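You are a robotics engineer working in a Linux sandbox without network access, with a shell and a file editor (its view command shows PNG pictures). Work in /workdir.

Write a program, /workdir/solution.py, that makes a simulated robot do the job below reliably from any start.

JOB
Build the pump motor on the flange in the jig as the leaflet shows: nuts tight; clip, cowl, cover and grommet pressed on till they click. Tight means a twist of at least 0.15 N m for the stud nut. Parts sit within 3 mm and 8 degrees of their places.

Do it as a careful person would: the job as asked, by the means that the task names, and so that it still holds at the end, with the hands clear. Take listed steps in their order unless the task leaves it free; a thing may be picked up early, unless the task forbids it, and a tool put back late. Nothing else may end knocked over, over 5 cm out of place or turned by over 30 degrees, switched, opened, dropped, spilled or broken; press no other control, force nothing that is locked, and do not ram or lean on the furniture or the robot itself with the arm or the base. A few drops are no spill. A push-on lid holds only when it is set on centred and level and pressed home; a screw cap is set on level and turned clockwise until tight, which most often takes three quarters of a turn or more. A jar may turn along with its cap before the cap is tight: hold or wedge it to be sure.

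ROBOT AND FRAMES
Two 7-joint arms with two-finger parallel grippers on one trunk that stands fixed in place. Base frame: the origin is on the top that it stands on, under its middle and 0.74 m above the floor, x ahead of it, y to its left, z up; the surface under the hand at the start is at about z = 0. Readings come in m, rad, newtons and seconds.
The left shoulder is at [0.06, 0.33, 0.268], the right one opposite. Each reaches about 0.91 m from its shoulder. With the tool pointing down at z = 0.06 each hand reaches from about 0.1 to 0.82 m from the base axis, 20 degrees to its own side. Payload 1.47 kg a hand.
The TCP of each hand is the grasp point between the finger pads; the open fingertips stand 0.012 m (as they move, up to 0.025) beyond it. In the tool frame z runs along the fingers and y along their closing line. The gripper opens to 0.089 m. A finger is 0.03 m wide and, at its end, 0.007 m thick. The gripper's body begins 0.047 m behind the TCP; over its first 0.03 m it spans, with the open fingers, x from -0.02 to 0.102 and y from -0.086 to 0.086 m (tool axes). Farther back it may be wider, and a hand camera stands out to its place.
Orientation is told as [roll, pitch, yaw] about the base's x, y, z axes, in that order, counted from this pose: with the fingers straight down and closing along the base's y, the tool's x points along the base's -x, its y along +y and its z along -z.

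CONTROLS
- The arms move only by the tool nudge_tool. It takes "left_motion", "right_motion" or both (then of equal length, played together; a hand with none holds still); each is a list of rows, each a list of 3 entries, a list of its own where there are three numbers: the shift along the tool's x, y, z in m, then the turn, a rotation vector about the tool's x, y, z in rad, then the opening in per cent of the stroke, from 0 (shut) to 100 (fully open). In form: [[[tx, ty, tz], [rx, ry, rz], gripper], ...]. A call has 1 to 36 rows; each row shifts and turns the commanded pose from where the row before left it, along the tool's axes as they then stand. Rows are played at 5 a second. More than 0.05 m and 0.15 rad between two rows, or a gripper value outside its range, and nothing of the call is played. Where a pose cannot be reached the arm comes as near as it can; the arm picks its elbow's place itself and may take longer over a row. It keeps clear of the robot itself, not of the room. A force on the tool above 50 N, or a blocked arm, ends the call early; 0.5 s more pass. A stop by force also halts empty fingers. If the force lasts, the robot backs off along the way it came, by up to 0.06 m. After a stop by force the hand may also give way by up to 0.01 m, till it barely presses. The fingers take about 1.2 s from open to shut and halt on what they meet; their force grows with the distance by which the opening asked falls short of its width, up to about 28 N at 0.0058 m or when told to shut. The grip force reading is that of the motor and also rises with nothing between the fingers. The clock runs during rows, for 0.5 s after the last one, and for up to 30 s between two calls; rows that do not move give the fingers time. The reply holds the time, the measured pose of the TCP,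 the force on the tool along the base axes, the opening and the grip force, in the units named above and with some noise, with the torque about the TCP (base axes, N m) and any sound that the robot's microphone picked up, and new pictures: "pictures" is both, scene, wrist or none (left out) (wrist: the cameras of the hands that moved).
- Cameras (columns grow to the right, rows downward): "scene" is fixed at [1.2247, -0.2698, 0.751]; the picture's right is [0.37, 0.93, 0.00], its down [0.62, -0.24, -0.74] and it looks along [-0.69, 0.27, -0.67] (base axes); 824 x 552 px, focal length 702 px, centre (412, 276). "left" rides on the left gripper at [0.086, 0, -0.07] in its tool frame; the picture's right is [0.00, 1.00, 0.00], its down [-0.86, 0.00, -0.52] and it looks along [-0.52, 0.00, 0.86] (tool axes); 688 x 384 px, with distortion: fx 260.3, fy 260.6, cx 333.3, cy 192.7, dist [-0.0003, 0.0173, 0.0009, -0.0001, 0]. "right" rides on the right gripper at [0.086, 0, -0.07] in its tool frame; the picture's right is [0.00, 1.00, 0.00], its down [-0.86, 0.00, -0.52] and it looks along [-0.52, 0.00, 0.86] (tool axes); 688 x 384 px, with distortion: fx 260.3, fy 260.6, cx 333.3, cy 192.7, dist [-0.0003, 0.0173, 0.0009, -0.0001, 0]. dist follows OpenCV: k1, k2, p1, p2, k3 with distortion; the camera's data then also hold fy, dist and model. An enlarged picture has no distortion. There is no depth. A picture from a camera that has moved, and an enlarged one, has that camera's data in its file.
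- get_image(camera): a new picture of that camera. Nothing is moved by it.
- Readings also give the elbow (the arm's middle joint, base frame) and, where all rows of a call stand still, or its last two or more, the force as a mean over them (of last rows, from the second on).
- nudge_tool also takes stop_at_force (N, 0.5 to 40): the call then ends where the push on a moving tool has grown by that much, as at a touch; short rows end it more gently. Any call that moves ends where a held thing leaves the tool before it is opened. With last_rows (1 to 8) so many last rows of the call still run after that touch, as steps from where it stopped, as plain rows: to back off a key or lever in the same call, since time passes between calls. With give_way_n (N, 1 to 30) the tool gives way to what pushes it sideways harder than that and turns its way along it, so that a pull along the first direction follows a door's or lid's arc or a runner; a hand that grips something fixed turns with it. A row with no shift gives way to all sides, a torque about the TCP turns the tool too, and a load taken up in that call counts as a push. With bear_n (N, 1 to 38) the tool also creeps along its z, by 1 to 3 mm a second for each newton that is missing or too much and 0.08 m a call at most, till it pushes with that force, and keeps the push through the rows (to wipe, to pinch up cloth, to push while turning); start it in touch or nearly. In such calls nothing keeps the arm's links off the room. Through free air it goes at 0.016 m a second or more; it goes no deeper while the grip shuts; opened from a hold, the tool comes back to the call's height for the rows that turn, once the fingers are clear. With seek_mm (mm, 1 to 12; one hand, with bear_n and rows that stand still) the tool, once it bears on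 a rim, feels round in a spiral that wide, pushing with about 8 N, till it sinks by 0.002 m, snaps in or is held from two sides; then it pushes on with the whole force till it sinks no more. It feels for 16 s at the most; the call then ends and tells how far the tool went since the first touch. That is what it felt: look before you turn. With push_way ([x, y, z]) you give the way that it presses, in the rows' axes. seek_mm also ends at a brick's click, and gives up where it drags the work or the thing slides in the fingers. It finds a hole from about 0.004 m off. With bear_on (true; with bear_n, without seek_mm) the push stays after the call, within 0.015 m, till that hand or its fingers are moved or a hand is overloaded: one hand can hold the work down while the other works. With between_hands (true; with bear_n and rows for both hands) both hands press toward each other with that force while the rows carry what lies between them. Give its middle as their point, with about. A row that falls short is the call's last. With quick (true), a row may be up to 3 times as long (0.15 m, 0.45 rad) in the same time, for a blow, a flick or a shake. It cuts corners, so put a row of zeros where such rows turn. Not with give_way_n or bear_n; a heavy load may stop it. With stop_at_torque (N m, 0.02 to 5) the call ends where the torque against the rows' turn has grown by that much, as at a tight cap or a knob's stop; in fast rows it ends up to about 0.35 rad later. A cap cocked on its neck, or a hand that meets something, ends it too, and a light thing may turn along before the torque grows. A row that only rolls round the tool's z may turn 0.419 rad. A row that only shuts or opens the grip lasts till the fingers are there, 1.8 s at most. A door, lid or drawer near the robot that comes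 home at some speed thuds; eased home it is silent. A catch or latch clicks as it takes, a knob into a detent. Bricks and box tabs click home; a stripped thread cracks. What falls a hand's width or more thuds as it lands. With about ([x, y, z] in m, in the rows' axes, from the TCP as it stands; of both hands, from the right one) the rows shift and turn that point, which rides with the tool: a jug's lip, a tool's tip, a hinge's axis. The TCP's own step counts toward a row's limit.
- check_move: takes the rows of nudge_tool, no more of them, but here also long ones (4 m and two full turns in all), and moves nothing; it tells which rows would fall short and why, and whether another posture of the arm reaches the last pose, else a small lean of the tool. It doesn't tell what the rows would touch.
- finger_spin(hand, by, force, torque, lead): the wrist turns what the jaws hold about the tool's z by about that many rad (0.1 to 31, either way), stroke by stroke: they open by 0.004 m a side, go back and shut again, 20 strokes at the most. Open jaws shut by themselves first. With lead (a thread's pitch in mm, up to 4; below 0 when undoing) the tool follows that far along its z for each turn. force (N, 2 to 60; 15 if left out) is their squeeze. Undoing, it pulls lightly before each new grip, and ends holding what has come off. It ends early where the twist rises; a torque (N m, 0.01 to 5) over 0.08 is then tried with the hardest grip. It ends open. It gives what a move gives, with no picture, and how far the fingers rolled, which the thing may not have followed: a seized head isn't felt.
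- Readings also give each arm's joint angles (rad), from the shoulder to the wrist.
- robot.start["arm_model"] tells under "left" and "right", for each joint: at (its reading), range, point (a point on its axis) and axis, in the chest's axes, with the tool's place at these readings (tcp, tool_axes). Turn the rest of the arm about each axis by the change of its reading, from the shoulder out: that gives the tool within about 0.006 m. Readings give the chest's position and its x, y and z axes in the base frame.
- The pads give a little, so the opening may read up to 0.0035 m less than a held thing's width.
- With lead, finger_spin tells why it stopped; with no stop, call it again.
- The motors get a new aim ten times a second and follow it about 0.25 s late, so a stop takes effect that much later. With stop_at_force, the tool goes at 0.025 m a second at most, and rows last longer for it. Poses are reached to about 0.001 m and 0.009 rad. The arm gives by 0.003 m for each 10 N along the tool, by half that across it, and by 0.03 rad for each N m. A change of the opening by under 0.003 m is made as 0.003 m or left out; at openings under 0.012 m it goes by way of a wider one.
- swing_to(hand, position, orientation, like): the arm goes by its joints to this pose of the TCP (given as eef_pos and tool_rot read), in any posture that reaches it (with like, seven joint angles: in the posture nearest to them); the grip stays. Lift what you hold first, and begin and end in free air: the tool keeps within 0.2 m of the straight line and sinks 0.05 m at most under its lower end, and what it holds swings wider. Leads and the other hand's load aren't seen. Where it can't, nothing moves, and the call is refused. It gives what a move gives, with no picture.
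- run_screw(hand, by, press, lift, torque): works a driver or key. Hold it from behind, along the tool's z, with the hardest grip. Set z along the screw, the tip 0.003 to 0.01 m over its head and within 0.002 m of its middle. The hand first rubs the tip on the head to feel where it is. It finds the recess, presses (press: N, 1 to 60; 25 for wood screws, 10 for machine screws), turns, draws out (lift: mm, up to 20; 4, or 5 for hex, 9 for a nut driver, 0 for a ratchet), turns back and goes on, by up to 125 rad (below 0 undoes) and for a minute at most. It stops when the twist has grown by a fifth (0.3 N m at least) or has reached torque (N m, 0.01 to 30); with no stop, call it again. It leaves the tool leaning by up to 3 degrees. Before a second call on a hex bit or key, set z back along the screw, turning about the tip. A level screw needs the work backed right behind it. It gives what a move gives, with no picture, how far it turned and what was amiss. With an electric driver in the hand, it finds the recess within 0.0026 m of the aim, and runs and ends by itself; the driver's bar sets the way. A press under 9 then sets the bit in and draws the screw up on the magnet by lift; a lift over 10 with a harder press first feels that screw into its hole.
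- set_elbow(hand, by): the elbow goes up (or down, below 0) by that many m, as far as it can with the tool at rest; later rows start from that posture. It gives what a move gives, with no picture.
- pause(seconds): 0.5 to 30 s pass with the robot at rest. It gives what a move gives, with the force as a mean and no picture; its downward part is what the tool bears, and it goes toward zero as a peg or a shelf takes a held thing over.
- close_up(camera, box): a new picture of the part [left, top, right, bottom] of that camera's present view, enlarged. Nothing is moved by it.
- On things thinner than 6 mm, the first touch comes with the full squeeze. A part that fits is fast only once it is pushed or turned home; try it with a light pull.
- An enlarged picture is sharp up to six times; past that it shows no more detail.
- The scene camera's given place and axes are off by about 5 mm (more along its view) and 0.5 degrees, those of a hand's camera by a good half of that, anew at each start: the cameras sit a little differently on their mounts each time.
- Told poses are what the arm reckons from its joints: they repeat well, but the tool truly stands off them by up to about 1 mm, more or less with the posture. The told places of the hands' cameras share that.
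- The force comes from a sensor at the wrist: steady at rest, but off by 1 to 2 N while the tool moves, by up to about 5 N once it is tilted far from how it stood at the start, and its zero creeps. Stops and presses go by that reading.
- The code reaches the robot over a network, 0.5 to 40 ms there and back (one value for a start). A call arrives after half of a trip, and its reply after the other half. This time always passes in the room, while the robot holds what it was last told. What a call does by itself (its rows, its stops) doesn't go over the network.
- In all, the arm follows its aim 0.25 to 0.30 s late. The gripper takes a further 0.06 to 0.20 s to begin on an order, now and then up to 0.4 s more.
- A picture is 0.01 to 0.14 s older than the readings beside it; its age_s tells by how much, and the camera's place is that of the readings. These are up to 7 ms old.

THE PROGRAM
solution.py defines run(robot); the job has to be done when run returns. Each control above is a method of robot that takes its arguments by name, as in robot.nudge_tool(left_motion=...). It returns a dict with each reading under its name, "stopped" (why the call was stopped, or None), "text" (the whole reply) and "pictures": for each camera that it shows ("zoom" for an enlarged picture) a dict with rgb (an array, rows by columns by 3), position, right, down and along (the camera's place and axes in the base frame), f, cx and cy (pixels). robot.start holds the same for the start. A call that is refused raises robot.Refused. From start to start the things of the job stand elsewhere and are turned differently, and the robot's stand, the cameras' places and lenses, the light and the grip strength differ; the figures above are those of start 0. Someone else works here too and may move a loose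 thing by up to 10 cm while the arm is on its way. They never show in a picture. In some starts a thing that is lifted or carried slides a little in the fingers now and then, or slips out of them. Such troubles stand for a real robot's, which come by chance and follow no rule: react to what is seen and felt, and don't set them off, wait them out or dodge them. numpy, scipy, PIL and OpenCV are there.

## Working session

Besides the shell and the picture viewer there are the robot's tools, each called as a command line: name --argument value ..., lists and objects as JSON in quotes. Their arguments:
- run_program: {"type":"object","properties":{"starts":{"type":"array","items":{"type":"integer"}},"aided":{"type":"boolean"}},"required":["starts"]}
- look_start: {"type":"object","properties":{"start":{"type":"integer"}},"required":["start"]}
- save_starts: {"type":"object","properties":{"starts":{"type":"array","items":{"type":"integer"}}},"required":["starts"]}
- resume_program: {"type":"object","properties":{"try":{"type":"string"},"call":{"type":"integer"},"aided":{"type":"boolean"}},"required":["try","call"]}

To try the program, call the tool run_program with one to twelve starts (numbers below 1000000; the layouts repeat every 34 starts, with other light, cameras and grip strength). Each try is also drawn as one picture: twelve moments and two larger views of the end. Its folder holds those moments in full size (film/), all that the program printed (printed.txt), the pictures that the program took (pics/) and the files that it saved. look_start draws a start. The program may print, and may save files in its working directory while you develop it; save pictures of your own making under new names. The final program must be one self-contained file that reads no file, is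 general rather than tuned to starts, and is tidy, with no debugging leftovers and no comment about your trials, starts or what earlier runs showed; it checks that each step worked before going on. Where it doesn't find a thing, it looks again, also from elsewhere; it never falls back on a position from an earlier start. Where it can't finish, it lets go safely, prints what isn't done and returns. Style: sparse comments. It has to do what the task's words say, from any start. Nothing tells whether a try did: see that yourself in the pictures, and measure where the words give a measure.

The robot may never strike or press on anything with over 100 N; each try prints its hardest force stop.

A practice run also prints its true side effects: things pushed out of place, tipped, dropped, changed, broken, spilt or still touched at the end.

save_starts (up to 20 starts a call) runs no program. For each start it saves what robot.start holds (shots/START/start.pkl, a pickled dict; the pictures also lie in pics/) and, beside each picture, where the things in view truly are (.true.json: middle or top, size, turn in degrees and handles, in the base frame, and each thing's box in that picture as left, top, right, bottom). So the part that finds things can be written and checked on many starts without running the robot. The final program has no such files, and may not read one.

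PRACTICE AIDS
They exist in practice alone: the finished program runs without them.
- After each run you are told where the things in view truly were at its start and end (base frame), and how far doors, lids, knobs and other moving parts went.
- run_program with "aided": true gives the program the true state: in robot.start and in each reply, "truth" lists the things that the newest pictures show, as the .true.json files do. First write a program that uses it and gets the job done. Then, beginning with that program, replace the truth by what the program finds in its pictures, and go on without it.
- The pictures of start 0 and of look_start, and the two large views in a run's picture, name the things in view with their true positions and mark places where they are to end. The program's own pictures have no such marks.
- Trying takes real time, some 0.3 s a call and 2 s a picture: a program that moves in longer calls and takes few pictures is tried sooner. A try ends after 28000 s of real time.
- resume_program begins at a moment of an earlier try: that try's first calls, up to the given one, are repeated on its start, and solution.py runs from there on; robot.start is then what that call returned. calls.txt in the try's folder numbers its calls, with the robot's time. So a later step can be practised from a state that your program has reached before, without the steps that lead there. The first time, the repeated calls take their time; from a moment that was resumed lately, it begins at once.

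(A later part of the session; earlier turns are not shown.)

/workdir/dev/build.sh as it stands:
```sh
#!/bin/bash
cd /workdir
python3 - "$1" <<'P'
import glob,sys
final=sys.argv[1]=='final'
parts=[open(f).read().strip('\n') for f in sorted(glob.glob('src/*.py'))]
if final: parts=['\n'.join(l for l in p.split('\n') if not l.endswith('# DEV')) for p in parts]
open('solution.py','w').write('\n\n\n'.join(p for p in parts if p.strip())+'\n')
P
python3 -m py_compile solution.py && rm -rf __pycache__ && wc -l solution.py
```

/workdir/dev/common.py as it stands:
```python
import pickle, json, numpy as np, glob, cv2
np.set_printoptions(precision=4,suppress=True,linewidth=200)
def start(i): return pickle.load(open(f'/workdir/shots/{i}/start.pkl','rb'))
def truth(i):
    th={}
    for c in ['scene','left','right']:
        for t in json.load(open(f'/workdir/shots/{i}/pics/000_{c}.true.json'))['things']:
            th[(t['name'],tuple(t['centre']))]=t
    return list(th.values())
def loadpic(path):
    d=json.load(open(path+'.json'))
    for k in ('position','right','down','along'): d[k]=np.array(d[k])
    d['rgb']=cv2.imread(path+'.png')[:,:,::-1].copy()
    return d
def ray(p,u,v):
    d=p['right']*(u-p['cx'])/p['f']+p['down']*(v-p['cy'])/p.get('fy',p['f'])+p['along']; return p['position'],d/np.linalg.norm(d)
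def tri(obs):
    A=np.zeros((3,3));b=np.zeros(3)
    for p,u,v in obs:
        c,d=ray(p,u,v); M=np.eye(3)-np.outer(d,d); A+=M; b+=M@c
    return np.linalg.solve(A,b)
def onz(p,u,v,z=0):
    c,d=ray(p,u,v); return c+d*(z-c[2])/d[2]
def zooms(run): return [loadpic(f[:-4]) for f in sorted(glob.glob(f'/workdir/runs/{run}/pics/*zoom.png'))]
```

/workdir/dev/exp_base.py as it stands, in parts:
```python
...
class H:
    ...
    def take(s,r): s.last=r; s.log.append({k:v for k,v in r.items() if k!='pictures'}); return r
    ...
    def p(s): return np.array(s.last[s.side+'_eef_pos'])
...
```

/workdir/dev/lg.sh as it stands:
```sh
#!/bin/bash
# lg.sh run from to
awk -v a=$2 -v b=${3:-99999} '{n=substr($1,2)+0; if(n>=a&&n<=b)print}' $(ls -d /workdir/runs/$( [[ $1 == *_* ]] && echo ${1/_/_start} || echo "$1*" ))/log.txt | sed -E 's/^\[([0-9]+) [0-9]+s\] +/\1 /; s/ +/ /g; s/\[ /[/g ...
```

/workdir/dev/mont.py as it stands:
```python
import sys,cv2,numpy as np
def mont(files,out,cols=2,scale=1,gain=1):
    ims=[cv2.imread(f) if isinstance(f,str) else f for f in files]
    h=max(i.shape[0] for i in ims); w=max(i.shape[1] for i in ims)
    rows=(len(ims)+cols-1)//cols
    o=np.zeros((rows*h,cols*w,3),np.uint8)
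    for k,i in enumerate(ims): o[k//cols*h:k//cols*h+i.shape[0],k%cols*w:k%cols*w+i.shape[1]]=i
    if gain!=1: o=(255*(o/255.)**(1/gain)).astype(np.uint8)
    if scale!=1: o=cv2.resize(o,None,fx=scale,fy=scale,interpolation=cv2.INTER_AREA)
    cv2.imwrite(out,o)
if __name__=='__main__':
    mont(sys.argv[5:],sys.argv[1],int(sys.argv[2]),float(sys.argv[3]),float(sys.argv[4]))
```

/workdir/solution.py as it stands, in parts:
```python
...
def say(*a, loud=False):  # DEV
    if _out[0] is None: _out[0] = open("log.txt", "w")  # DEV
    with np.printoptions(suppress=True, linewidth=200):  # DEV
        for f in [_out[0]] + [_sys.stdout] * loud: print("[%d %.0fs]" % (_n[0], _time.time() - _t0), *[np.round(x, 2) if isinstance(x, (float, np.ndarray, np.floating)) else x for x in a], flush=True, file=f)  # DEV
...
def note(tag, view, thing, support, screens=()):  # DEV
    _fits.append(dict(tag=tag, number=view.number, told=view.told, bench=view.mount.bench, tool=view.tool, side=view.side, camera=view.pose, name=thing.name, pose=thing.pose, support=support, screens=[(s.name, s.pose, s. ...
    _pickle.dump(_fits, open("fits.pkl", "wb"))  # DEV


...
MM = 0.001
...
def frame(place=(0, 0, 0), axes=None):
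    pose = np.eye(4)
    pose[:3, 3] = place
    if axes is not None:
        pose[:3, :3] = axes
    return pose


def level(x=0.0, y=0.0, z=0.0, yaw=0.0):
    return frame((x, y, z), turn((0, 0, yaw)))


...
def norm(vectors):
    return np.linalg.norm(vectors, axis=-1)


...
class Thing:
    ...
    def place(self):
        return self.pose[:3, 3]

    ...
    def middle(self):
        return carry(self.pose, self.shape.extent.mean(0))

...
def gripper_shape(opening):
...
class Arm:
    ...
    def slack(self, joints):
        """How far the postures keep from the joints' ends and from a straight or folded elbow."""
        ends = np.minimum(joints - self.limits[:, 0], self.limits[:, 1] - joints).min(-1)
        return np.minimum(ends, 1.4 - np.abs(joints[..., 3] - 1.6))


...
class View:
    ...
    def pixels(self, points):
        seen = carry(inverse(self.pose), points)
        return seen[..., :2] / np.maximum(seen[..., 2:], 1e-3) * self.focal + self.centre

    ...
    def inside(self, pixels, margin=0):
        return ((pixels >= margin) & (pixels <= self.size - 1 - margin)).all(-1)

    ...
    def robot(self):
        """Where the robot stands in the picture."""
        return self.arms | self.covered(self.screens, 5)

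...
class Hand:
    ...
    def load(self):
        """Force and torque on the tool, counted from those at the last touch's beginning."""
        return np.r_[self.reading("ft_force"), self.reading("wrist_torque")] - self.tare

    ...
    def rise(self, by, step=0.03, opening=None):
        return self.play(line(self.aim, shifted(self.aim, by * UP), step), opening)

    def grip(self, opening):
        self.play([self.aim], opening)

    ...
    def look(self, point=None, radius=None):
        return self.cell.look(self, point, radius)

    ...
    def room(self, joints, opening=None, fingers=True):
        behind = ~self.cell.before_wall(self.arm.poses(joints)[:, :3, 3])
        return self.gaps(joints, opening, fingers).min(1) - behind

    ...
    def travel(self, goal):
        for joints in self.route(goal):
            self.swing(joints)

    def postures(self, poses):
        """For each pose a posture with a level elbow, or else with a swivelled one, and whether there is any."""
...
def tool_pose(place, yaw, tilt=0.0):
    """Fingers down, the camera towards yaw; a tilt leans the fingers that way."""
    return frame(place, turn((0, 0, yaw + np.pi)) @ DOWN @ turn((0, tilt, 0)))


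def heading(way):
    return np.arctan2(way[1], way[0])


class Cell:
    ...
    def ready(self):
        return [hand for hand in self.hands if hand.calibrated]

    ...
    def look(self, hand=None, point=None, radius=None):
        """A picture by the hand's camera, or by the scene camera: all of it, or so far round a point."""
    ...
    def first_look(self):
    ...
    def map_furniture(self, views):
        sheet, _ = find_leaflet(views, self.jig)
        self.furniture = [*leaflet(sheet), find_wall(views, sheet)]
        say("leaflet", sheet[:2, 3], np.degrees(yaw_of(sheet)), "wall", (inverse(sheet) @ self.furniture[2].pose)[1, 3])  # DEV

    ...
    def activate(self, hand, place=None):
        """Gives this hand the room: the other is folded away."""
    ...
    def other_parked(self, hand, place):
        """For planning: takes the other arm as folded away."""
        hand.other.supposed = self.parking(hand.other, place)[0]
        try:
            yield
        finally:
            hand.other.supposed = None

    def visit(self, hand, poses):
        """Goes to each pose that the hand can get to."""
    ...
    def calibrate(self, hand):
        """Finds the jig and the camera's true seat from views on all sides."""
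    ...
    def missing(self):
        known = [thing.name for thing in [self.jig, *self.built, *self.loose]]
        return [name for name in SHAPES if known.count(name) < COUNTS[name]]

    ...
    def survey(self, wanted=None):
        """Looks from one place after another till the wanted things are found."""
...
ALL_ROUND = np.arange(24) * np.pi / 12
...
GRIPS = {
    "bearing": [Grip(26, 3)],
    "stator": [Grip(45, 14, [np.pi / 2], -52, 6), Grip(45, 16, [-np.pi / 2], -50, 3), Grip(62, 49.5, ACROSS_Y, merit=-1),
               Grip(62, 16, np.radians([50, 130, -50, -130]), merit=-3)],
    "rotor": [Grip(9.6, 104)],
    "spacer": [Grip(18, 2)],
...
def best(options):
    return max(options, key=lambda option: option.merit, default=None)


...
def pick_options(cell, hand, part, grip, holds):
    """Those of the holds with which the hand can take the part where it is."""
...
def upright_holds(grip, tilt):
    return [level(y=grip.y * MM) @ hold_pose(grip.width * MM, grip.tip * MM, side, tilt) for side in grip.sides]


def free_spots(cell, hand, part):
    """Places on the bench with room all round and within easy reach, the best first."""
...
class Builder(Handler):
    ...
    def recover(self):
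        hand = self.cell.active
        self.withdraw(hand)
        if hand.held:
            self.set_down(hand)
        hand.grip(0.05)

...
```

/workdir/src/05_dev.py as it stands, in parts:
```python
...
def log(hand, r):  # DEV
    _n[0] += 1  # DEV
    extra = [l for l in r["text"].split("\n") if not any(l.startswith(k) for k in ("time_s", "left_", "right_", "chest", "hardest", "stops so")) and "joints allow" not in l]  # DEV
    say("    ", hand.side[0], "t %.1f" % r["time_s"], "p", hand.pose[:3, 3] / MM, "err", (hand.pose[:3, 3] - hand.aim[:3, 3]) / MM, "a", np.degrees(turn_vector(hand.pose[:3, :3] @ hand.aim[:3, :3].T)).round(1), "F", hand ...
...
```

View /workdir/pics/m.png

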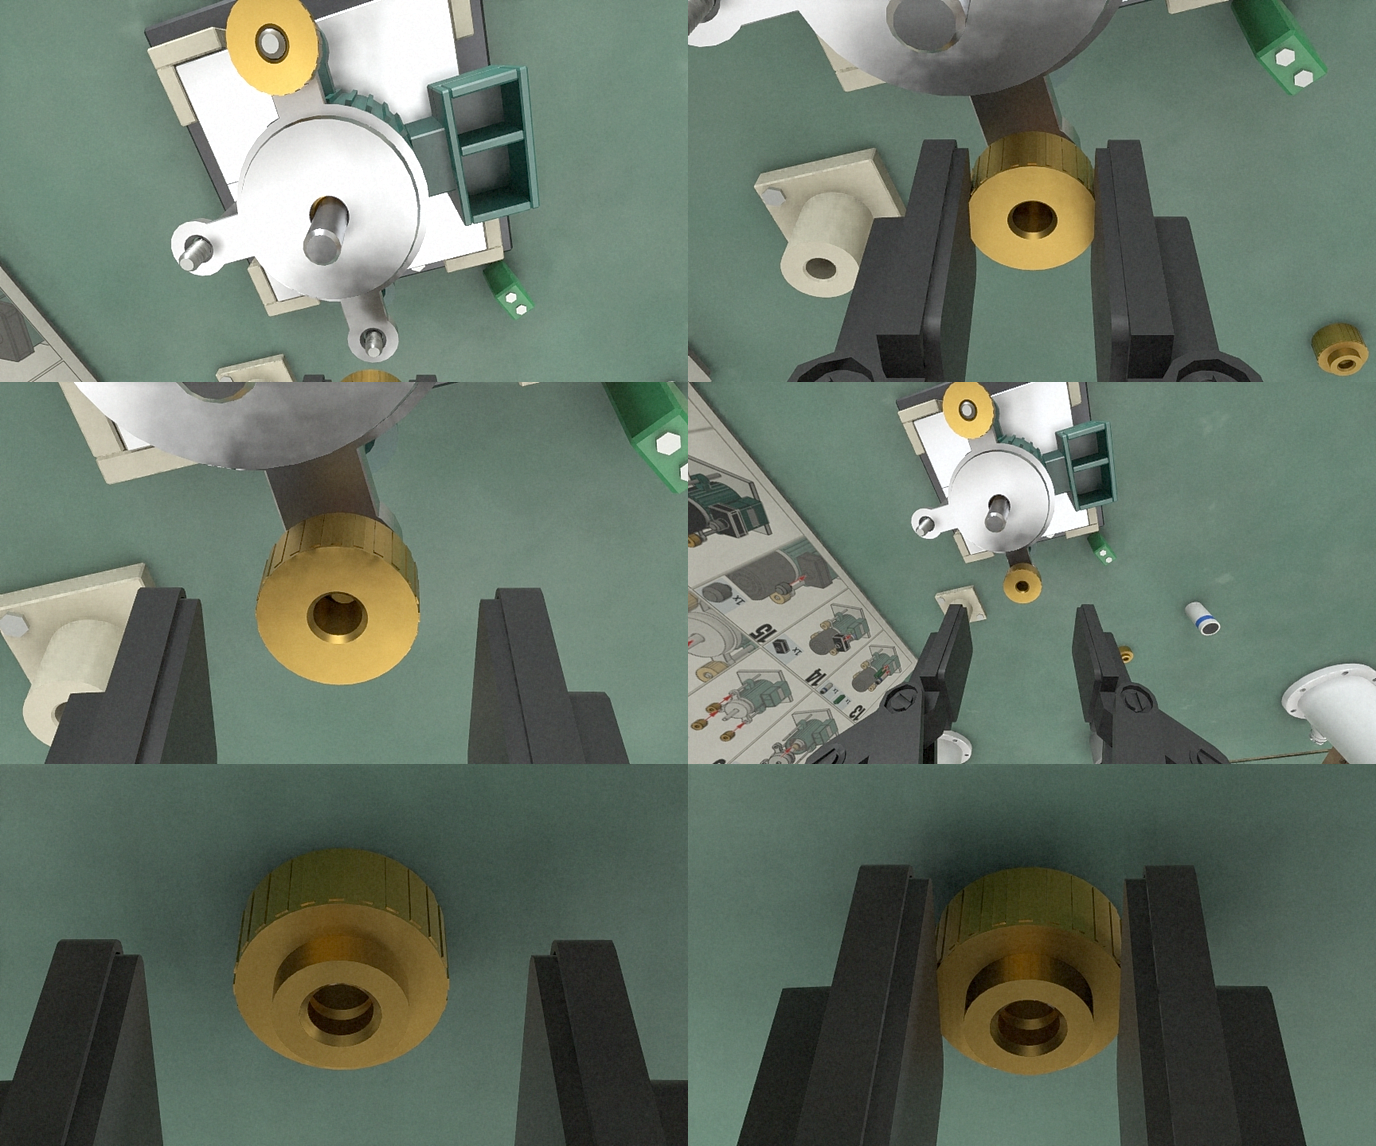

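View /workdir/runs/023_start5/film/11_20s.png

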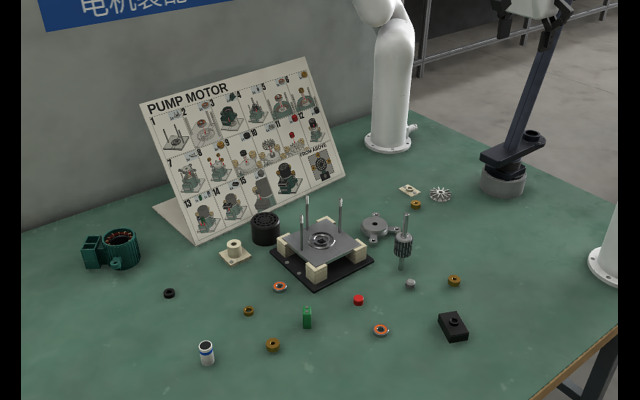

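```bash
cd /workdir && W=175 dev/lg.sh 023_1 117 160 | grep '^[0-9]* [lr] t' | sed -E 's/ a \[[^]]*\]//; s/ T \[[^]]*\]//' | cut -d' ' -f1,5- | awk 'NR<4 || NR>12'; cat dev/fake.py dev/lib.py; python3 - <<'E'
import re,glob,collections,numpy as np
d=collections.defaultdict(list); h=collections.defaultdict(list)
for f in glob.glob('/workdir/runs/02[0-3]*/log.txt'):
    for l in open(f):
        m=re.search(r'confirm (\w+) \[([\d.]+) +([\d.]+) *\]',l)
        if m: d[m[1]].append(max(float(m[2]),float(m[3])))
        m=re.search(r'held (\w+) ([\d.]+)',l)
        if m: h[m[1]].append(float(m[2]))
for k,v in d.items():
    v=np.array(v); v=v[v>.2]; print(k,len(v),np.percentile(v,[0,10,50,90]).round(2) if len(v) else '', 'held',np.percentile(h[k],[0,10,50,90]).round(2) if h[k] else '')
E
```

```text
117 p [399. -49.9 75.] err [3.08 2.4 7.89] F [-1.3 -0.6 13.3] w 25.7/28N
118 p [399.1 -49.9 75.] err [0.1 0. 0.] F [0. 0. 0.5] w 25.7/28N
119 p [398.5 -50. 77.3] err [-0.5 -0.1 -1.7] F [-0.2 -0.3 -3.5] w 25.7/28N
133 p [399.2 -50.5 79.7] err [-0.65 0.89 1.1] F [-1.4 2.6 -3.9] w 25.7/28N
134 p [399.7 -50.3 75.] err [-0.15 1.09 2.4] F [-1.1 3. -0.5] w 25.7/28N
135 p [399.9 -50.6 76.8] err [0.05 0.79 0.2] F [0.2 3.4 -4.5] w 25.7/28N
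137 p [399.7 -50.2 78.7] err [-1.22 -1.23 0.27] F [-3.7 0.7 -3.8] w 25.7/28N
138 p [400. -49.1 75.2] err [-0.92 -0.13 2.77] F [-1.6 -0.4 -0.5] w 25.7/28N TOUCH4
139 p [400. -49.2 75.2] err [0.28 1.55 3.66] F [-4.4 1.4 5.2] w 25.7/28N
140 p [400. -49.2 75.2] err [1.19 1.66 5.35] F [-4.4 1.2 8.5] w 25.7/28N
141 p [399.9 -49.3 75.2] err [1.38 1.26 5.24] F [-3.5 0.2 8.3] w 25.7/28N
142 p [400. -49.4 75.2] err [0.1 -0.1 0.] F [-2.7 1.1 -0.1] w 25.7/28N
143 p [400. -50.3 77.6] err [0.1 -1. -1.6] F [-1.1 1.1 -4.2] w 25.7/28N
145 p [399.6 -48.1 79.3] err [0.61 -0.48 0.61] F [-3.2 -2.1 -2.] w 25.7/28N
146 p [399.3 -48.1 74.9] err [0.31 -0.48 2.21] F [-1.1 -1.5 -0.3] w 25.7/28N TOUCH4
147 p [399.4 -48.1 74.9] err [0.4 0.82 3.4] F [-3.4 -3.4 6.4] w 25.7/28N
148 p [399.3 -48.1 74.8] err [1.04 2.04 5.53] F [-1.6 -1.7 8.4] w 25.7/28N
149 p [399.3 -48.1 74.8] err [0.57 2.11 6.06] F [-5.5 -2.9 12.] w 25.7/28N
150 p [399.3 -48.1 74.8] err [1.29 2.17 5.5] F [-2.2 -2.5 10.6] w 25.7/28N
151 p [399.3 -48.1 74.7] err [0.7 2.29 4.95] F [-2.8 -0.8 8.4] w 25.7/28N
152 p [399.4 -48. 74.7] err [0.1 0.1 0.] F [1.2 -2.2 -0.3] w 25.7/28N
153 p [398.7 -47.6 77.3] err [-0.6 0.5 -1.4] F [-0.8 -1.5 -3.9] w 25.7/28N
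155 p [398.3 -47.9 79.4] err [0.84 -0.06 0.66] F [-0.1 -2.5 -4.1] w 25.7/28N
156 p [398.1 -47.8 181.1] err [0.64 0.04 1.93] F [-0.1 -0.1 -3.9] w 25.7/28N
157 p [275.4 99.2 179.7] err [0.4 -0.8 -0.11] F [-0.1 -0.1 -3.6] w 25.7/28N
158 p [275.2 100.3 44.1] err [0.2 0.3 0.29] F [-0.2 -0.2 -3.4] w 25.7/29N
159 p [274.9 100.5 41.2] err [-0.1 0.5 14.39] F [-0.2 -0.1 -2.1] w 25.7/28N TOUCH4
160 p [274.9 100.4 41.2] err [0.55 0.93 2.67] F [1.1 0.7 1.3] w 25.7/28N
import lib; from lib import *
from t3 import tpose
import os
lib._out[0]=open(os.devnull,'w')
room=pickle.load(open('/workdir/dev/room.pkl','rb'))
class Fake:
    class Refused(Exception): pass
    def __init__(s,i): s.start=start(i); s.r=dict(s.start,text=''); s.arms={k:Arm(s.start,k) for k in ('left','right')}; s.n=0
    def put(s,h,q):
        T=s.arms[h].poses(q)[0]; s.r=dict(s.r); s.r[h+'_joint angles']=list(q); s.r[h+'_eef_pos']=T[:3,3]; s.r[h+'_tool_rot']=Rotation.from_matrix(T[:3,:3]@DOWN).as_euler('xyz'); return s.r
    def swing_to(s,hand,position,orientation,like): s.n+=1; return s.put(hand,np.array(like))
    def nudge_tool(s,left_motion=None,right_motion=None,**k):
        h='left' if left_motion else 'right'; q=np.array(s.r[h+'_joint angles']); T=s.arms[h].poses(q)[0]
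        for t,r,g in left_motion or right_motion:
            T=stepped(T,np.r_[t,r]); q=s.arms[h].solve(T[None],q)[0][0]; s.r[h+'_opening']=g/100*STROKE
        return s.put(h,q)
def world(i,parts=True):
    c=Cell(Fake(i)); J,L,W=room[i]; J=min((J@level(yaw=k*np.pi/2) for k in range(4)),key=lambda T:abs(wrap(yaw_of(T)-yaw_of(L))))
    c.jig=Thing('jig',J); c.furniture=[*leaflet(L),Thing('wall',W,Shape().box((-1500, 1500), (-8, 45), (0, 520)))]
    if parts: c.loose=[Thing(*tpose(t)) for t in truth(i)]
    return c
import sys,glob,time; sys.path.insert(0,'/workdir/dev')
from common import *
from mont import mont
for _f in sorted(glob.glob('/workdir/src/[0-8]*.py')): exec(compile(open(_f).read(),_f,'exec'))
grommet 17 [0.6  0.62 0.68 0.78] held [0.49 0.54 0.58 0.63]
stand 7 [0.42 0.43 0.67 0.71] held 
capacitor 9 [0.73 0.73 0.81 0.84] held [0.75 0.75 0.77 0.78]
seal 9 [0.8  0.81 0.83 0.86] held [0.53 0.53 0.55 0.57]
nut 54 [0.28 0.32 0.68 0.78] held [0.42 0.78 0.86 0.92]
clip 9 [0.57 0.59 0.73 0.77] held [0.71 0.71 0.72 0.75]
bearing 43 [0.23 0.43 0.63 0.75] held [0.85 0.86 0.9  0.93]
rotor 15 [0.45 0.48 0.55 0.61] held [0.66 0.68 0.72 0.76]
stator 13 [0.34 0.34 0.39 0.51] held [0.52 0.54 0.6  0.64]
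connector 15 [0.25 0.27 0.45 0.65] held [0.49 0.61 0.72 0.85]
cover 9 [0.48 0.52 0.54 0.59] held [0.66 0.68 0.74 0.76]
spacer 12 [0.39 0.6  0.69 0.75] held [0.8  0.82 0.88 0.94]
fan 9 [0.53 0.53 0.71 0.77] held [0.78 0.79 0.81 0.86]
socket 7 [0.39 0.47 0.63 0.69] held 
shield 17 [0.22 0.45 0.68 0.73] held [0.64 0.67 0.72 0.76]
cowl 11 [0.38 0.57 0.67 0.7 ] held [0.82 0.84 0.9  0.93]
```

```bash
cd /workdir && cat dev/exp_base.py | head -30; cat dev/common.py; cat > dev/exp_drop.py <<'E'
def run(robot):
    import pickle
    cell = Cell(robot)
    views = cell.first_look()
    for hand in sorted(cell.hands, key=lambda hand: -norm(hand.arm.shoulder - cell.jig.place)):
        views += cell.calibrate(hand); cell.map_furniture(views)
    say("survey", cell.survey(), cell.missing(), loud=True)
    b = Builder(cell); flip = cell.jig.place[0] > 0.45
    eye = np.array(robot.start["pictures"]["scene"]["position"])
    names = ["fan", "shield", "cowl", "cover", "nut", "clip", "seal", "spacer", "bearing", "grommet", "connector", "capacitor", "rotor", "stator", "nut", "bearing"]
    done = []
    for k, name in enumerate(names):
        try:
            part = next(p for p in cell.loose if p.name == name and p not in done); done.append(part)
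            opts = []
            for tilt in ((-0.5, -0.26, 0, .26, .52, .78) if flip else (0, 0.26, .52, .78)):
                for hand in cell.ready():
                    with cell.other_parked(hand, part.place):
                        opts += [o for g in GRIPS[name] for o in pick_options(cell, hand, part, g, upright_holds(g, tilt))]
                if opts: break
            r = best(opts); hand = r.hand
            say("EXP", name, hand.side, tilt)
            b.take(r, part)
            if not flip and k < 14:
                for dyaw, t in ((0, 1.75), (0.5, 1.5)):
                    at = np.array([0.55, 0.1 if hand.side == "left" else -0.05, 0.40])
                    j, good = hand.postures([tool_pose(at, heading(eye - at) + dyaw, t)])
                    if good[0]:
                        hand.travel(j[0]); v = cell.look(None, part.middle, part.size + 0.008); note("under", v, part, 0, [Thing("gripper", hand.pose, gripper_shape(hand.opening))])
            spots = free_spots(cell, hand, part)
            if k >= 14 or flip and name in ("clip", "seal", "grommet", "capacitor"): spots = [cell.jig.place + (0.02 * np.cos(k), 0.02 * np.sin(k), 0.08)] + spots
            for s in spots:
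                poses = [tool_pose(s + (0, 0, 0.125), a, 1.7 if flip else 1.45) for a in ALL_ROUND]
                j, good = hand.postures(poses)
                good &= hand.room(j) > 0.005
                if good.any():
                    hand.travel(j[good][np.argmax(hand.arm.slack(j[good]))]); break
            else:
                say("no drop pose")
            hand.held = None; hand.grip(0.085); robot.pause(seconds=1.0); _n[0] += 1
            part.pose = level(*part.middle[:2]); say("dropped", name, part.place / MM)
            hand.rise(0.08)
        except (Trouble, StopIteration) as e:
            say("TROUBLE", name, e, loud=True)
            try: b.recover()
            except Trouble: pass
    SHOTS = []
    class Spy:
        Refused = robot.Refused; start = robot.start
        def __getattr__(s, k):
            def f(**kw):
                r = getattr(robot, k)(**kw); s.last = r; return r
            return f
    spy = cell.robot = Spy()
    cell.loose = []; seen = {}
    def shoot(hand, zoom):
        v = cell.look(hand); tr = spy.last.get("truth", [])
        SHOTS.append(dict(kind="wide", number=v.number, camera=v.pose, bench=v.mount.bench, balls=v.balls, tool=v.tool, truth=tr, jig=cell.jig.pose, furniture=[t.pose for t in cell.furniture]))
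        for t in tr:
            m = np.array(t["middle"]); seen[(t["name"], round(m[0], 2), round(m[1], 2))] = t
            if zoom and v.inside(v.pixels(m), 10) and not v.robot[tuple(v.pixels(m)[::-1].astype(int))]:
                w = cell.look(hand, m, max(t["size"]) * 0.75 + 0.012)
                SHOTS.append(dict(kind="zoom", number=w.number, camera=w.pose, bench=w.mount.bench, balls=w.balls, tool=w.tool, thing=t))
        pickle.dump(SHOTS, open("shots.pkl", "wb"))
    hand = cell.active; cell.activate(hand)
    for radius in (0.0, 0.22):
        turns = np.arange(0.5, 2 * np.pi, np.pi / 2) + heading(cell.jig.place - hand.arm.shoulder) + radius * 3
        for _ in cell.visit(hand, [tool_pose(cell.jig.place + (radius * np.cos(a), radius * np.sin(a), 0.3 - radius / 5), a + np.pi) for a in turns]):
            shoot(hand, True)
    shoot(None, False)
    for t in list(seen.values()):
        m = np.array(t["middle"])
        poses = [tool_pose(m * (1, 1, 0) + (0, 0, 0.16), heading(m - hand.arm.shoulder) + a) @ frame((-0.03, 0, 0)) for a in (0.8, -0.8)]
        for _ in cell.visit(hand, poses):
            w = cell.look(hand, m, max(t["size"]) * 0.75 + 0.008)
            SHOTS.append(dict(kind="near", number=w.number, camera=w.pose, bench=w.mount.bench, balls=w.balls, tool=w.tool, thing=t))
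    pickle.dump(SHOTS, open("shots.pkl", "wb"))
E
python3 -c "
import json,glob
print(json.load(open(glob.glob('/workdir/shots/3/pics/*scene.true.json')[0])))" | cut -c1-600
dev/build.sh; cat dev/exp_drop.py >> solution.py; python3 -m py_compile solution.py
```

```text
import numpy as np, cv2, pickle, time, json
from scipy.spatial.transform import Rotation as Rot
np.set_printoptions(precision=4,suppress=True,linewidth=200)
DOWN=np.diag([-1.,1,-1])
def rz(a): return Rot.from_rotvec([0,0,a]).as_matrix()
def rv(v): return Rot.from_rotvec(v).as_matrix()
def logr(R): return Rot.from_matrix(R).as_rotvec()
class H:
    def __init__(s,robot,side):
        s.r=robot; s.side=side; s.last=robot.start; s.g=100; s.log=[]
    def take(s,r): s.last=r; s.log.append({k:v for k,v in r.items() if k!='pictures'}); return r
    @property
    def p(s): return np.array(s.last[s.side+'_eef_pos'])
    @property
    def R(s): return Rot.from_euler('xyz',s.last[s.side+'_tool_rot']).as_matrix()@DOWN
    @property
    def q(s): return np.array(s.last[s.side+'_joint angles'])
    def rows(s,rows,**k):
        return s.take(s.r.nudge_tool(**{s.side+'_motion':rows},**k))
    def move(s,p,R=None,g=None,step=0.04,**k):
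        if g is not None: s.g=g
        p0,R0=s.p,s.R
        R=R0 if R is None else R
        w=logr(R0.T@R); d=np.array(p)-p0
        n=max(1,int(np.ceil(max(np.linalg.norm(d)/step,np.linalg.norm(w)/0.14))))
        rows=[[(((R0@rv(w*i/n)).T@d)/n).tolist(),(w/n).tolist(),s.g] for i in range(n)]
        for i in range(0,n,36): r=s.rows(rows[i:i+36],**k)
        return r
    def cam(s):
        return s.p+s.R@np.array([.086,0,-.07]), s.R@np.array([[0,1,0],[-.855,0,-.5185],[-.5185,0,.855]]).T
import pickle, json, numpy as np, glob, cv2
np.set_printoptions(precision=4,suppress=True,linewidth=200)
def start(i): return pickle.load(open(f'/workdir/shots/{i}/start.pkl','rb'))
def truth(i):
    th={}
    for c in ['scene','left','right']:
        for t in json.load(open(f'/workdir/shots/{i}/pics/000_{c}.true.json'))['things']:
            th[(t['name'],tuple(t['centre']))]=t
    return list(th.values())
def loadpic(path):
    d=json.load(open(path+'.json'))
    for k in ('position','right','down','along'): d[k]=np.array(d[k])
    d['rgb']=cv2.imread(path+'.png')[:,:,::-1].copy()
    return d
def ray(p,u,v):
    d=p['right']*(u-p['cx'])/p['f']+p['down']*(v-p['cy'])/p.get('fy',p['f'])+p['along']; return p['position'],d/np.linalg.norm(d)
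def tri(obs):
    A=np.zeros((3,3));b=np.zeros(3)
    for p,u,v in obs:
        c,d=ray(p,u,v); M=np.eye(3)-np.outer(d,d); A+=M; b+=M@c
    return np.linalg.solve(A,b)
def onz(p,u,v,z=0):
    c,d=ray(p,u,v); return c+d*(z-c[2])/d[2]
def zooms(run): return [loadpic(f[:-4]) for f in sorted(glob.glob(f'/workdir/runs/{run}/pics/*zoom.png'))]
{'time_s': 0.0, 'things': [{'name': 'motor bearing', 'centre': [0.449, -0.217, 0.004], 'size': [0.026, 0.026, 0.008], 'yaw': 65.0, 'tilt': 0, 'foot_top_z': [0.0, 0.008], 'box': [296, 256, 314, 272]}, {'name': 'motor stator', 'centre': [0.535, -0.066, 0.03], 'size': [0.11, 0.098, 0.06], 'yaw': -75.0, 'tilt': 0, 'foot_top_z': [0.0, 0.06], 'box': [311, 300, 392, 384]}, {'name': 'motor rotor', 'centre': [0.537, 0.18, 0.066], 'size': [0.034, 0.034, 0.132], 'yaw': -38.0, 'tilt': 0, 'foot_top_z': [0.0, 0.132], 'box': [510, 387, 542, 447]}, {'name': 'motor bearing', 'centre': [0.756, -0.096, 0.004], '
1970 solution.py
```

```bash
cd /workdir && sed -i 's/t\["middle"\]/t.get("centre", t.get("middle"))/g; s/tr = spy.last.get("truth", \[\])/tr = spy.last.get("truth", []); tr = tr.get("things", []) if isinstance(tr, dict) else tr; tr = [t for t in tr if "centre" in t or "middle" in t]/' dev/exp_drop.py && dev/build.sh; cat dev/exp_drop.py >> solution.py; python3 -m py_compile solution.py
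```

```text
1970 solution.py
```

run_program --starts '[3,7]' --aided true

```text
start 3: the program ran to its end; ended at 454 s after 387 calls; force stops 0; side effects: mo stator is still touched; picture: runs/024_start3/film.png
truly, at the start (base frame, m): motor bearing middle [0.449, -0.217, 0.004], turned 65.0 degrees; motor stator middle [0.535, -0.066, 0.03], turned -75.0 degrees; motor rotor middle [0.537, 0.18, 0.066], turned -38.0 degrees; motor bearing middle [0.756, -0.096, 0.004], turned -169.0 degrees; bearing spacer middle [0.571, -0.182, 0.004], turned -177.0 degrees; rear shield middle [0.246, -0.107, 0.01], turned -153.0 degrees; dust seal middle [0.476, -0.17, 0.004], turned -90.0 degrees; motor fan middle [0.33, 0.169, 0.006], turned 60.0 degrees; motor capacitor middle [0.371, -0.175, 0.019], turned 121.0 degrees; connector block middle [0.657, -0.104, 0.018], turned 41.0 degrees; stud nut middle [0.639, 0.016, 0.007], turned -153.0 degrees; stud nut middle [0.336, 0.064, 0.007], turned 94.0 degrees; stud nut middle [0.71, -0.014, 0.007], turned 112.0 degrees; fan clip middle [0.331, -0.234, 0.006], turned 57.0 degrees; motor cowl middle [0.041, -0.208, 0.023], turned -124.0 degrees; box cover middle [0.218, 0.122, 0.013], turned 173.0 degrees
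truly, at the end (base frame, m): 
[83 93s] survey True []
[149 195s] TROUBLE cowl the right arm was stopped: stopped (right hand): the arm was blocked (upper arm on something outside); the commanded pose is now the measured one
[158 200s] TROUBLE cover the right arm cannot swing there: it found no way there; nothing moved
[294 397s] TROUBLE connector the connector is not where it was
[322 439s] TROUBLE rotor the rotor is not where it was
[347 476s] TROUBLE nut the nut is not where it was

start 7: the program ran to its end; ended at 379 s after 342 calls; force stops 0; side effects: none; picture: runs/024_start7/film.png
truly, at the start (base frame, m): motor bearing middle [0.564, -0.097, 0.004], turned -50.0 degrees; motor stator middle [0.266, 0.114, 0.03], turned 147.0 degrees; motor rotor middle [0.33, 0.002, 0.066], turned 148.0 degrees; motor bearing middle [0.383, -0.21, 0.004], turned -131.0 degrees; bearing spacer middle [0.397, -0.11, 0.004], turned -79.0 degrees; rear shield middle [0.712, 0.169, 0.01], turned 29.0 degrees; dust seal middle [0.116, -0.022, 0.004], turned -141.0 degrees; motor fan middle [0.722, -0.054, 0.006], turned -158.0 degrees; motor capacitor middle [0.285, -0.12, 0.019], turned -18.0 degrees; connector block middle [0.408, -0.017, 0.018], turned 117.0 degrees; stud nut middle [0.37, -0.063, 0.007], turned -165.0 degrees; stud nut middle [0.587, 0.081, 0.007], turned 82.0 degrees; stud nut middle [0.611, 0.135, 0.007], turned -120.0 degrees; fan clip middle [0.617, -0.143, 0.006], turned -176.0 degrees; motor cowl middle [0.847, 0.274, 0.023], turned -176.0 degrees; box cover middle [0.852, -0.072, 0.013], turned 130.0 degrees
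truly, at the end (base frame, m): 
[71 80s] survey True []
[224 283s] TROUBLE bearing the bearing slipped out of the left hand
[272 337s] TROUBLE capacitor the capacitor slipped out of the left hand
[294 362s] TROUBLE stator the stator is not where it was
```

```bash
cd /workdir; W=200 dev/lg.sh 024_3 140 160 | sed -E 's/ a \[[^]]*\]//; s/ T \[[^]]*\]//' | cut -c1-170; grep -h 'under\|EXP\|dropped\|no drop' runs/024_start*/log.txt | cut -c1-80 | paste - - - | cut -c1-200; python3 - <<'E'
import pickle
for s in (3,7):
    S=pickle.load(open(f'/workdir/runs/024_start{s}/shots.pkl','rb'))
    print(len(S),[x['kind'] for x in S].count('wide'), [len(x['truth']) for x in S if x['kind']=='wide'])
E
```

```text
140 l t 125.8 p [549.4 100.1 399.6] err [-0.6 0.1 -0.4] F [0.4 0.6 1.] w 54.0/27N
141 no drop pose
142 l t 127.4 p [550.2 100.7 399.6] err [0.2 0.7 -0.4] F [0.6 0.8 2.] w 85.3/0N heard: thud
143 dropped shield [554.53 126.7 0.]
144 l t 130.2 p [549.8 99.8 480.4] err [-0.2 -0.2 0.4] F [0.8 0.8 2.2] w 85.3/0N
144 EXP cowl right 0.78
145 l t 133.1 p [373. 393.8 370.1] err [-0.62 0.13 0.1] F [0.1 -0.3 0.] w 85.3/0N
146 r t 134.3 p [374. -393.5 370.3] err [0.38 -0.03 0.3] F [0.1 0.4 -0.2] w 72.0/0N
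147 r t 138.9 p [135.3 -345.2 640.1] err [-0.71 0.03 -0.14] F [0.4 0.2 0.2] w 72.0/0N
148 r t 142.8 p [50.5 -156.1 637.] err [0.06 -0.3 0.25] F [0.1 0. 0.1] w 72.0/0N
149 r t 145.9 p [40.3 -195.6 457.6] err [1.88 11.54 14.46] F [0.3 0.6 0.] w 72.0/0N the right upper arm leant on something, up to 45 N stopped (right hand): the a
149 TROUBLE cowl the right arm was stopped: stopped (right hand): the arm was blocked (upper arm on something outside)
150 r t 147.1 p [40.3 -195.6 457.6] err [0. 0. 0.] F [0.2 0.6 0.1] w 50.0/0N
150 EXP cover right 0
151 r t 148.4 p [40.3 -195.6 457.5] err [0. 0. -0.1] F [0.3 0.6 0.] w 63.4/0N
152 refused it found no way there; nothing moved
153 r t 149.9 p [44.3 -177.6 567.2] err [0.06 0.44 0.21] F [0.4 0.1 0.] w 63.4/0N
154 refused it found no way there; nothing moved
155 r t 151.0 p [43.1 -182.8 608.1] err [-0.5 -0.18 -0.05] F [0.4 0. 0.2] w 63.4/0N
156 refused it found no way there; nothing moved
157 r t 151.9 p [42.1 -188.1 624.4] err [-0.31 -0.08 -0.09] F [0.5 0.2 -0.1] w 63.4/0N
158 refused it found no way there; nothing moved
158 TROUBLE cover the right arm cannot swing there: it found no way there; nothing moved
159 r t 153.2 p [42.2 -188.2 624.3] err [0.1 -0.1 -0.1] F [0.5 0.3 0.] w 50.0/0N
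159 EXP nut left 0
160 l t 155.1 p [373.2 393.8 370.] err [-0.42 0.13 0.] F [0.3 0. -0.1] w 34.9/0N
[83 94s] EXP fan right 0	[116 136s] no drop pose	[118 139s] dropped fan [557.18 -33.14   0.  ]
[119 140s] EXP shield left 0	[141 176s] no drop pose	[143 178s] dropped shield [554.53 126.7    0.  ]
[144 180s] EXP cowl right 0.78	[150 196s] EXP cover right 0	[159 201s] EXP nut left 0
[176 226s] no drop pose	[178 228s] dropped nut [566.07 120.43   0.  ]	[179 230s] EXP clip left 0
[196 254s] no drop pose	[198 257s] dropped clip [562.97 117.56   0.  ]	[199 258s] EXP seal left 0
[216 284s] no drop pose	[218 287s] dropped seal [563.79 117.01   0.  ]	[219 288s] EXP spacer right 0
[239 320s] no drop pose	[241 323s] dropped spacer [558.84 -29.23   0.  ]	[242 324s] EXP bearing left 0
[265 357s] no drop pose	[267 360s] dropped bearing [564.16 117.61   0.  ]	[268 361s] EXP grommet left 0
[285 384s] no drop pose	[287 386s] dropped grommet [564.46 119.14   0.  ]	[288 388s] EXP connector right 0
[295 398s] EXP capacitor left 0	[316 431s] no drop pose	[318 434s] dropped capacitor [567.77 123.31   0.  ]
[319 435s] EXP rotor left 0	[323 441s] EXP stator left 0	[341 464s] no drop pose
[343 467s] dropped stator [556.   107.42   0.  ]	[344 468s] EXP nut left 0.26	[348 477s] EXP bearing right 0.26
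[371 510s] dropped bearing [363.25 -24.24   0.  ]	[71 81s] EXP fan left -0.5	[84 98s] no drop pose
[86 100s] dropped fan [722.82 -53.94   0.  ]	[87 101s] EXP shield left -0.5	[100 118s] no drop pose
[102 120s] dropped shield [711.9  168.15   0.  ]	[103 122s] EXP cowl left -0.5	[117 143s] no drop pose
[119 145s] dropped cowl [846.92 273.23   0.  ]	[120 147s] EXP cover right 0.78	[138 175s] no drop pose
[140 177s] dropped cover [851.8  -72.27   0.  ]	[141 179s] EXP nut left -0.26	[157 200s] no drop pose
[159 203s] dropped nut [586.    80.71   0.  ]	[160 204s] EXP clip left -0.5	[173 220s] no drop pose
[175 223s] dropped clip [ 617.34 -142.75    0.  ]	[176 225s] EXP seal left -0.5	[190 244s] no drop pose
[192 247s] dropped seal [116.34 -22.15   0.  ]	[193 249s] EXP spacer left -0.5	[207 265s] no drop pose
[209 267s] dropped spacer [ 397.69 -109.97    0.  ]	[210 268s] EXP bearing left -0.5	[226 286s] EXP grommet left -0.5
[239 299s] no drop pose	[241 302s] dropped grommet [637.94 -43.82   0.  ]	[242 303s] EXP connector left -0.5
[255 319s] no drop pose	[257 322s] dropped connector [407.88 -18.05   0.  ]	[258 323s] EXP capacitor left -0.5
[274 339s] EXP rotor left -0.5	[288 354s] no drop pose	[290 357s] dropped rotor [330.09   1.66   0.  ]
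[291 358s] EXP stator left -0.5	[295 363s] EXP nut left -0.5	[308 378s] no drop pose
[310 380s] dropped nut [369.04 -62.35   0.  ]	[311 382s] EXP bearing left -0.5	[324 397s] no drop pose
[326 399s] dropped bearing [564.31 -97.09   0.  ]		
8 8 [0, 0, 0, 0, 0, 0, 0, 0]
8 8 [0, 0, 0, 0, 0, 0, 0, 0]
```

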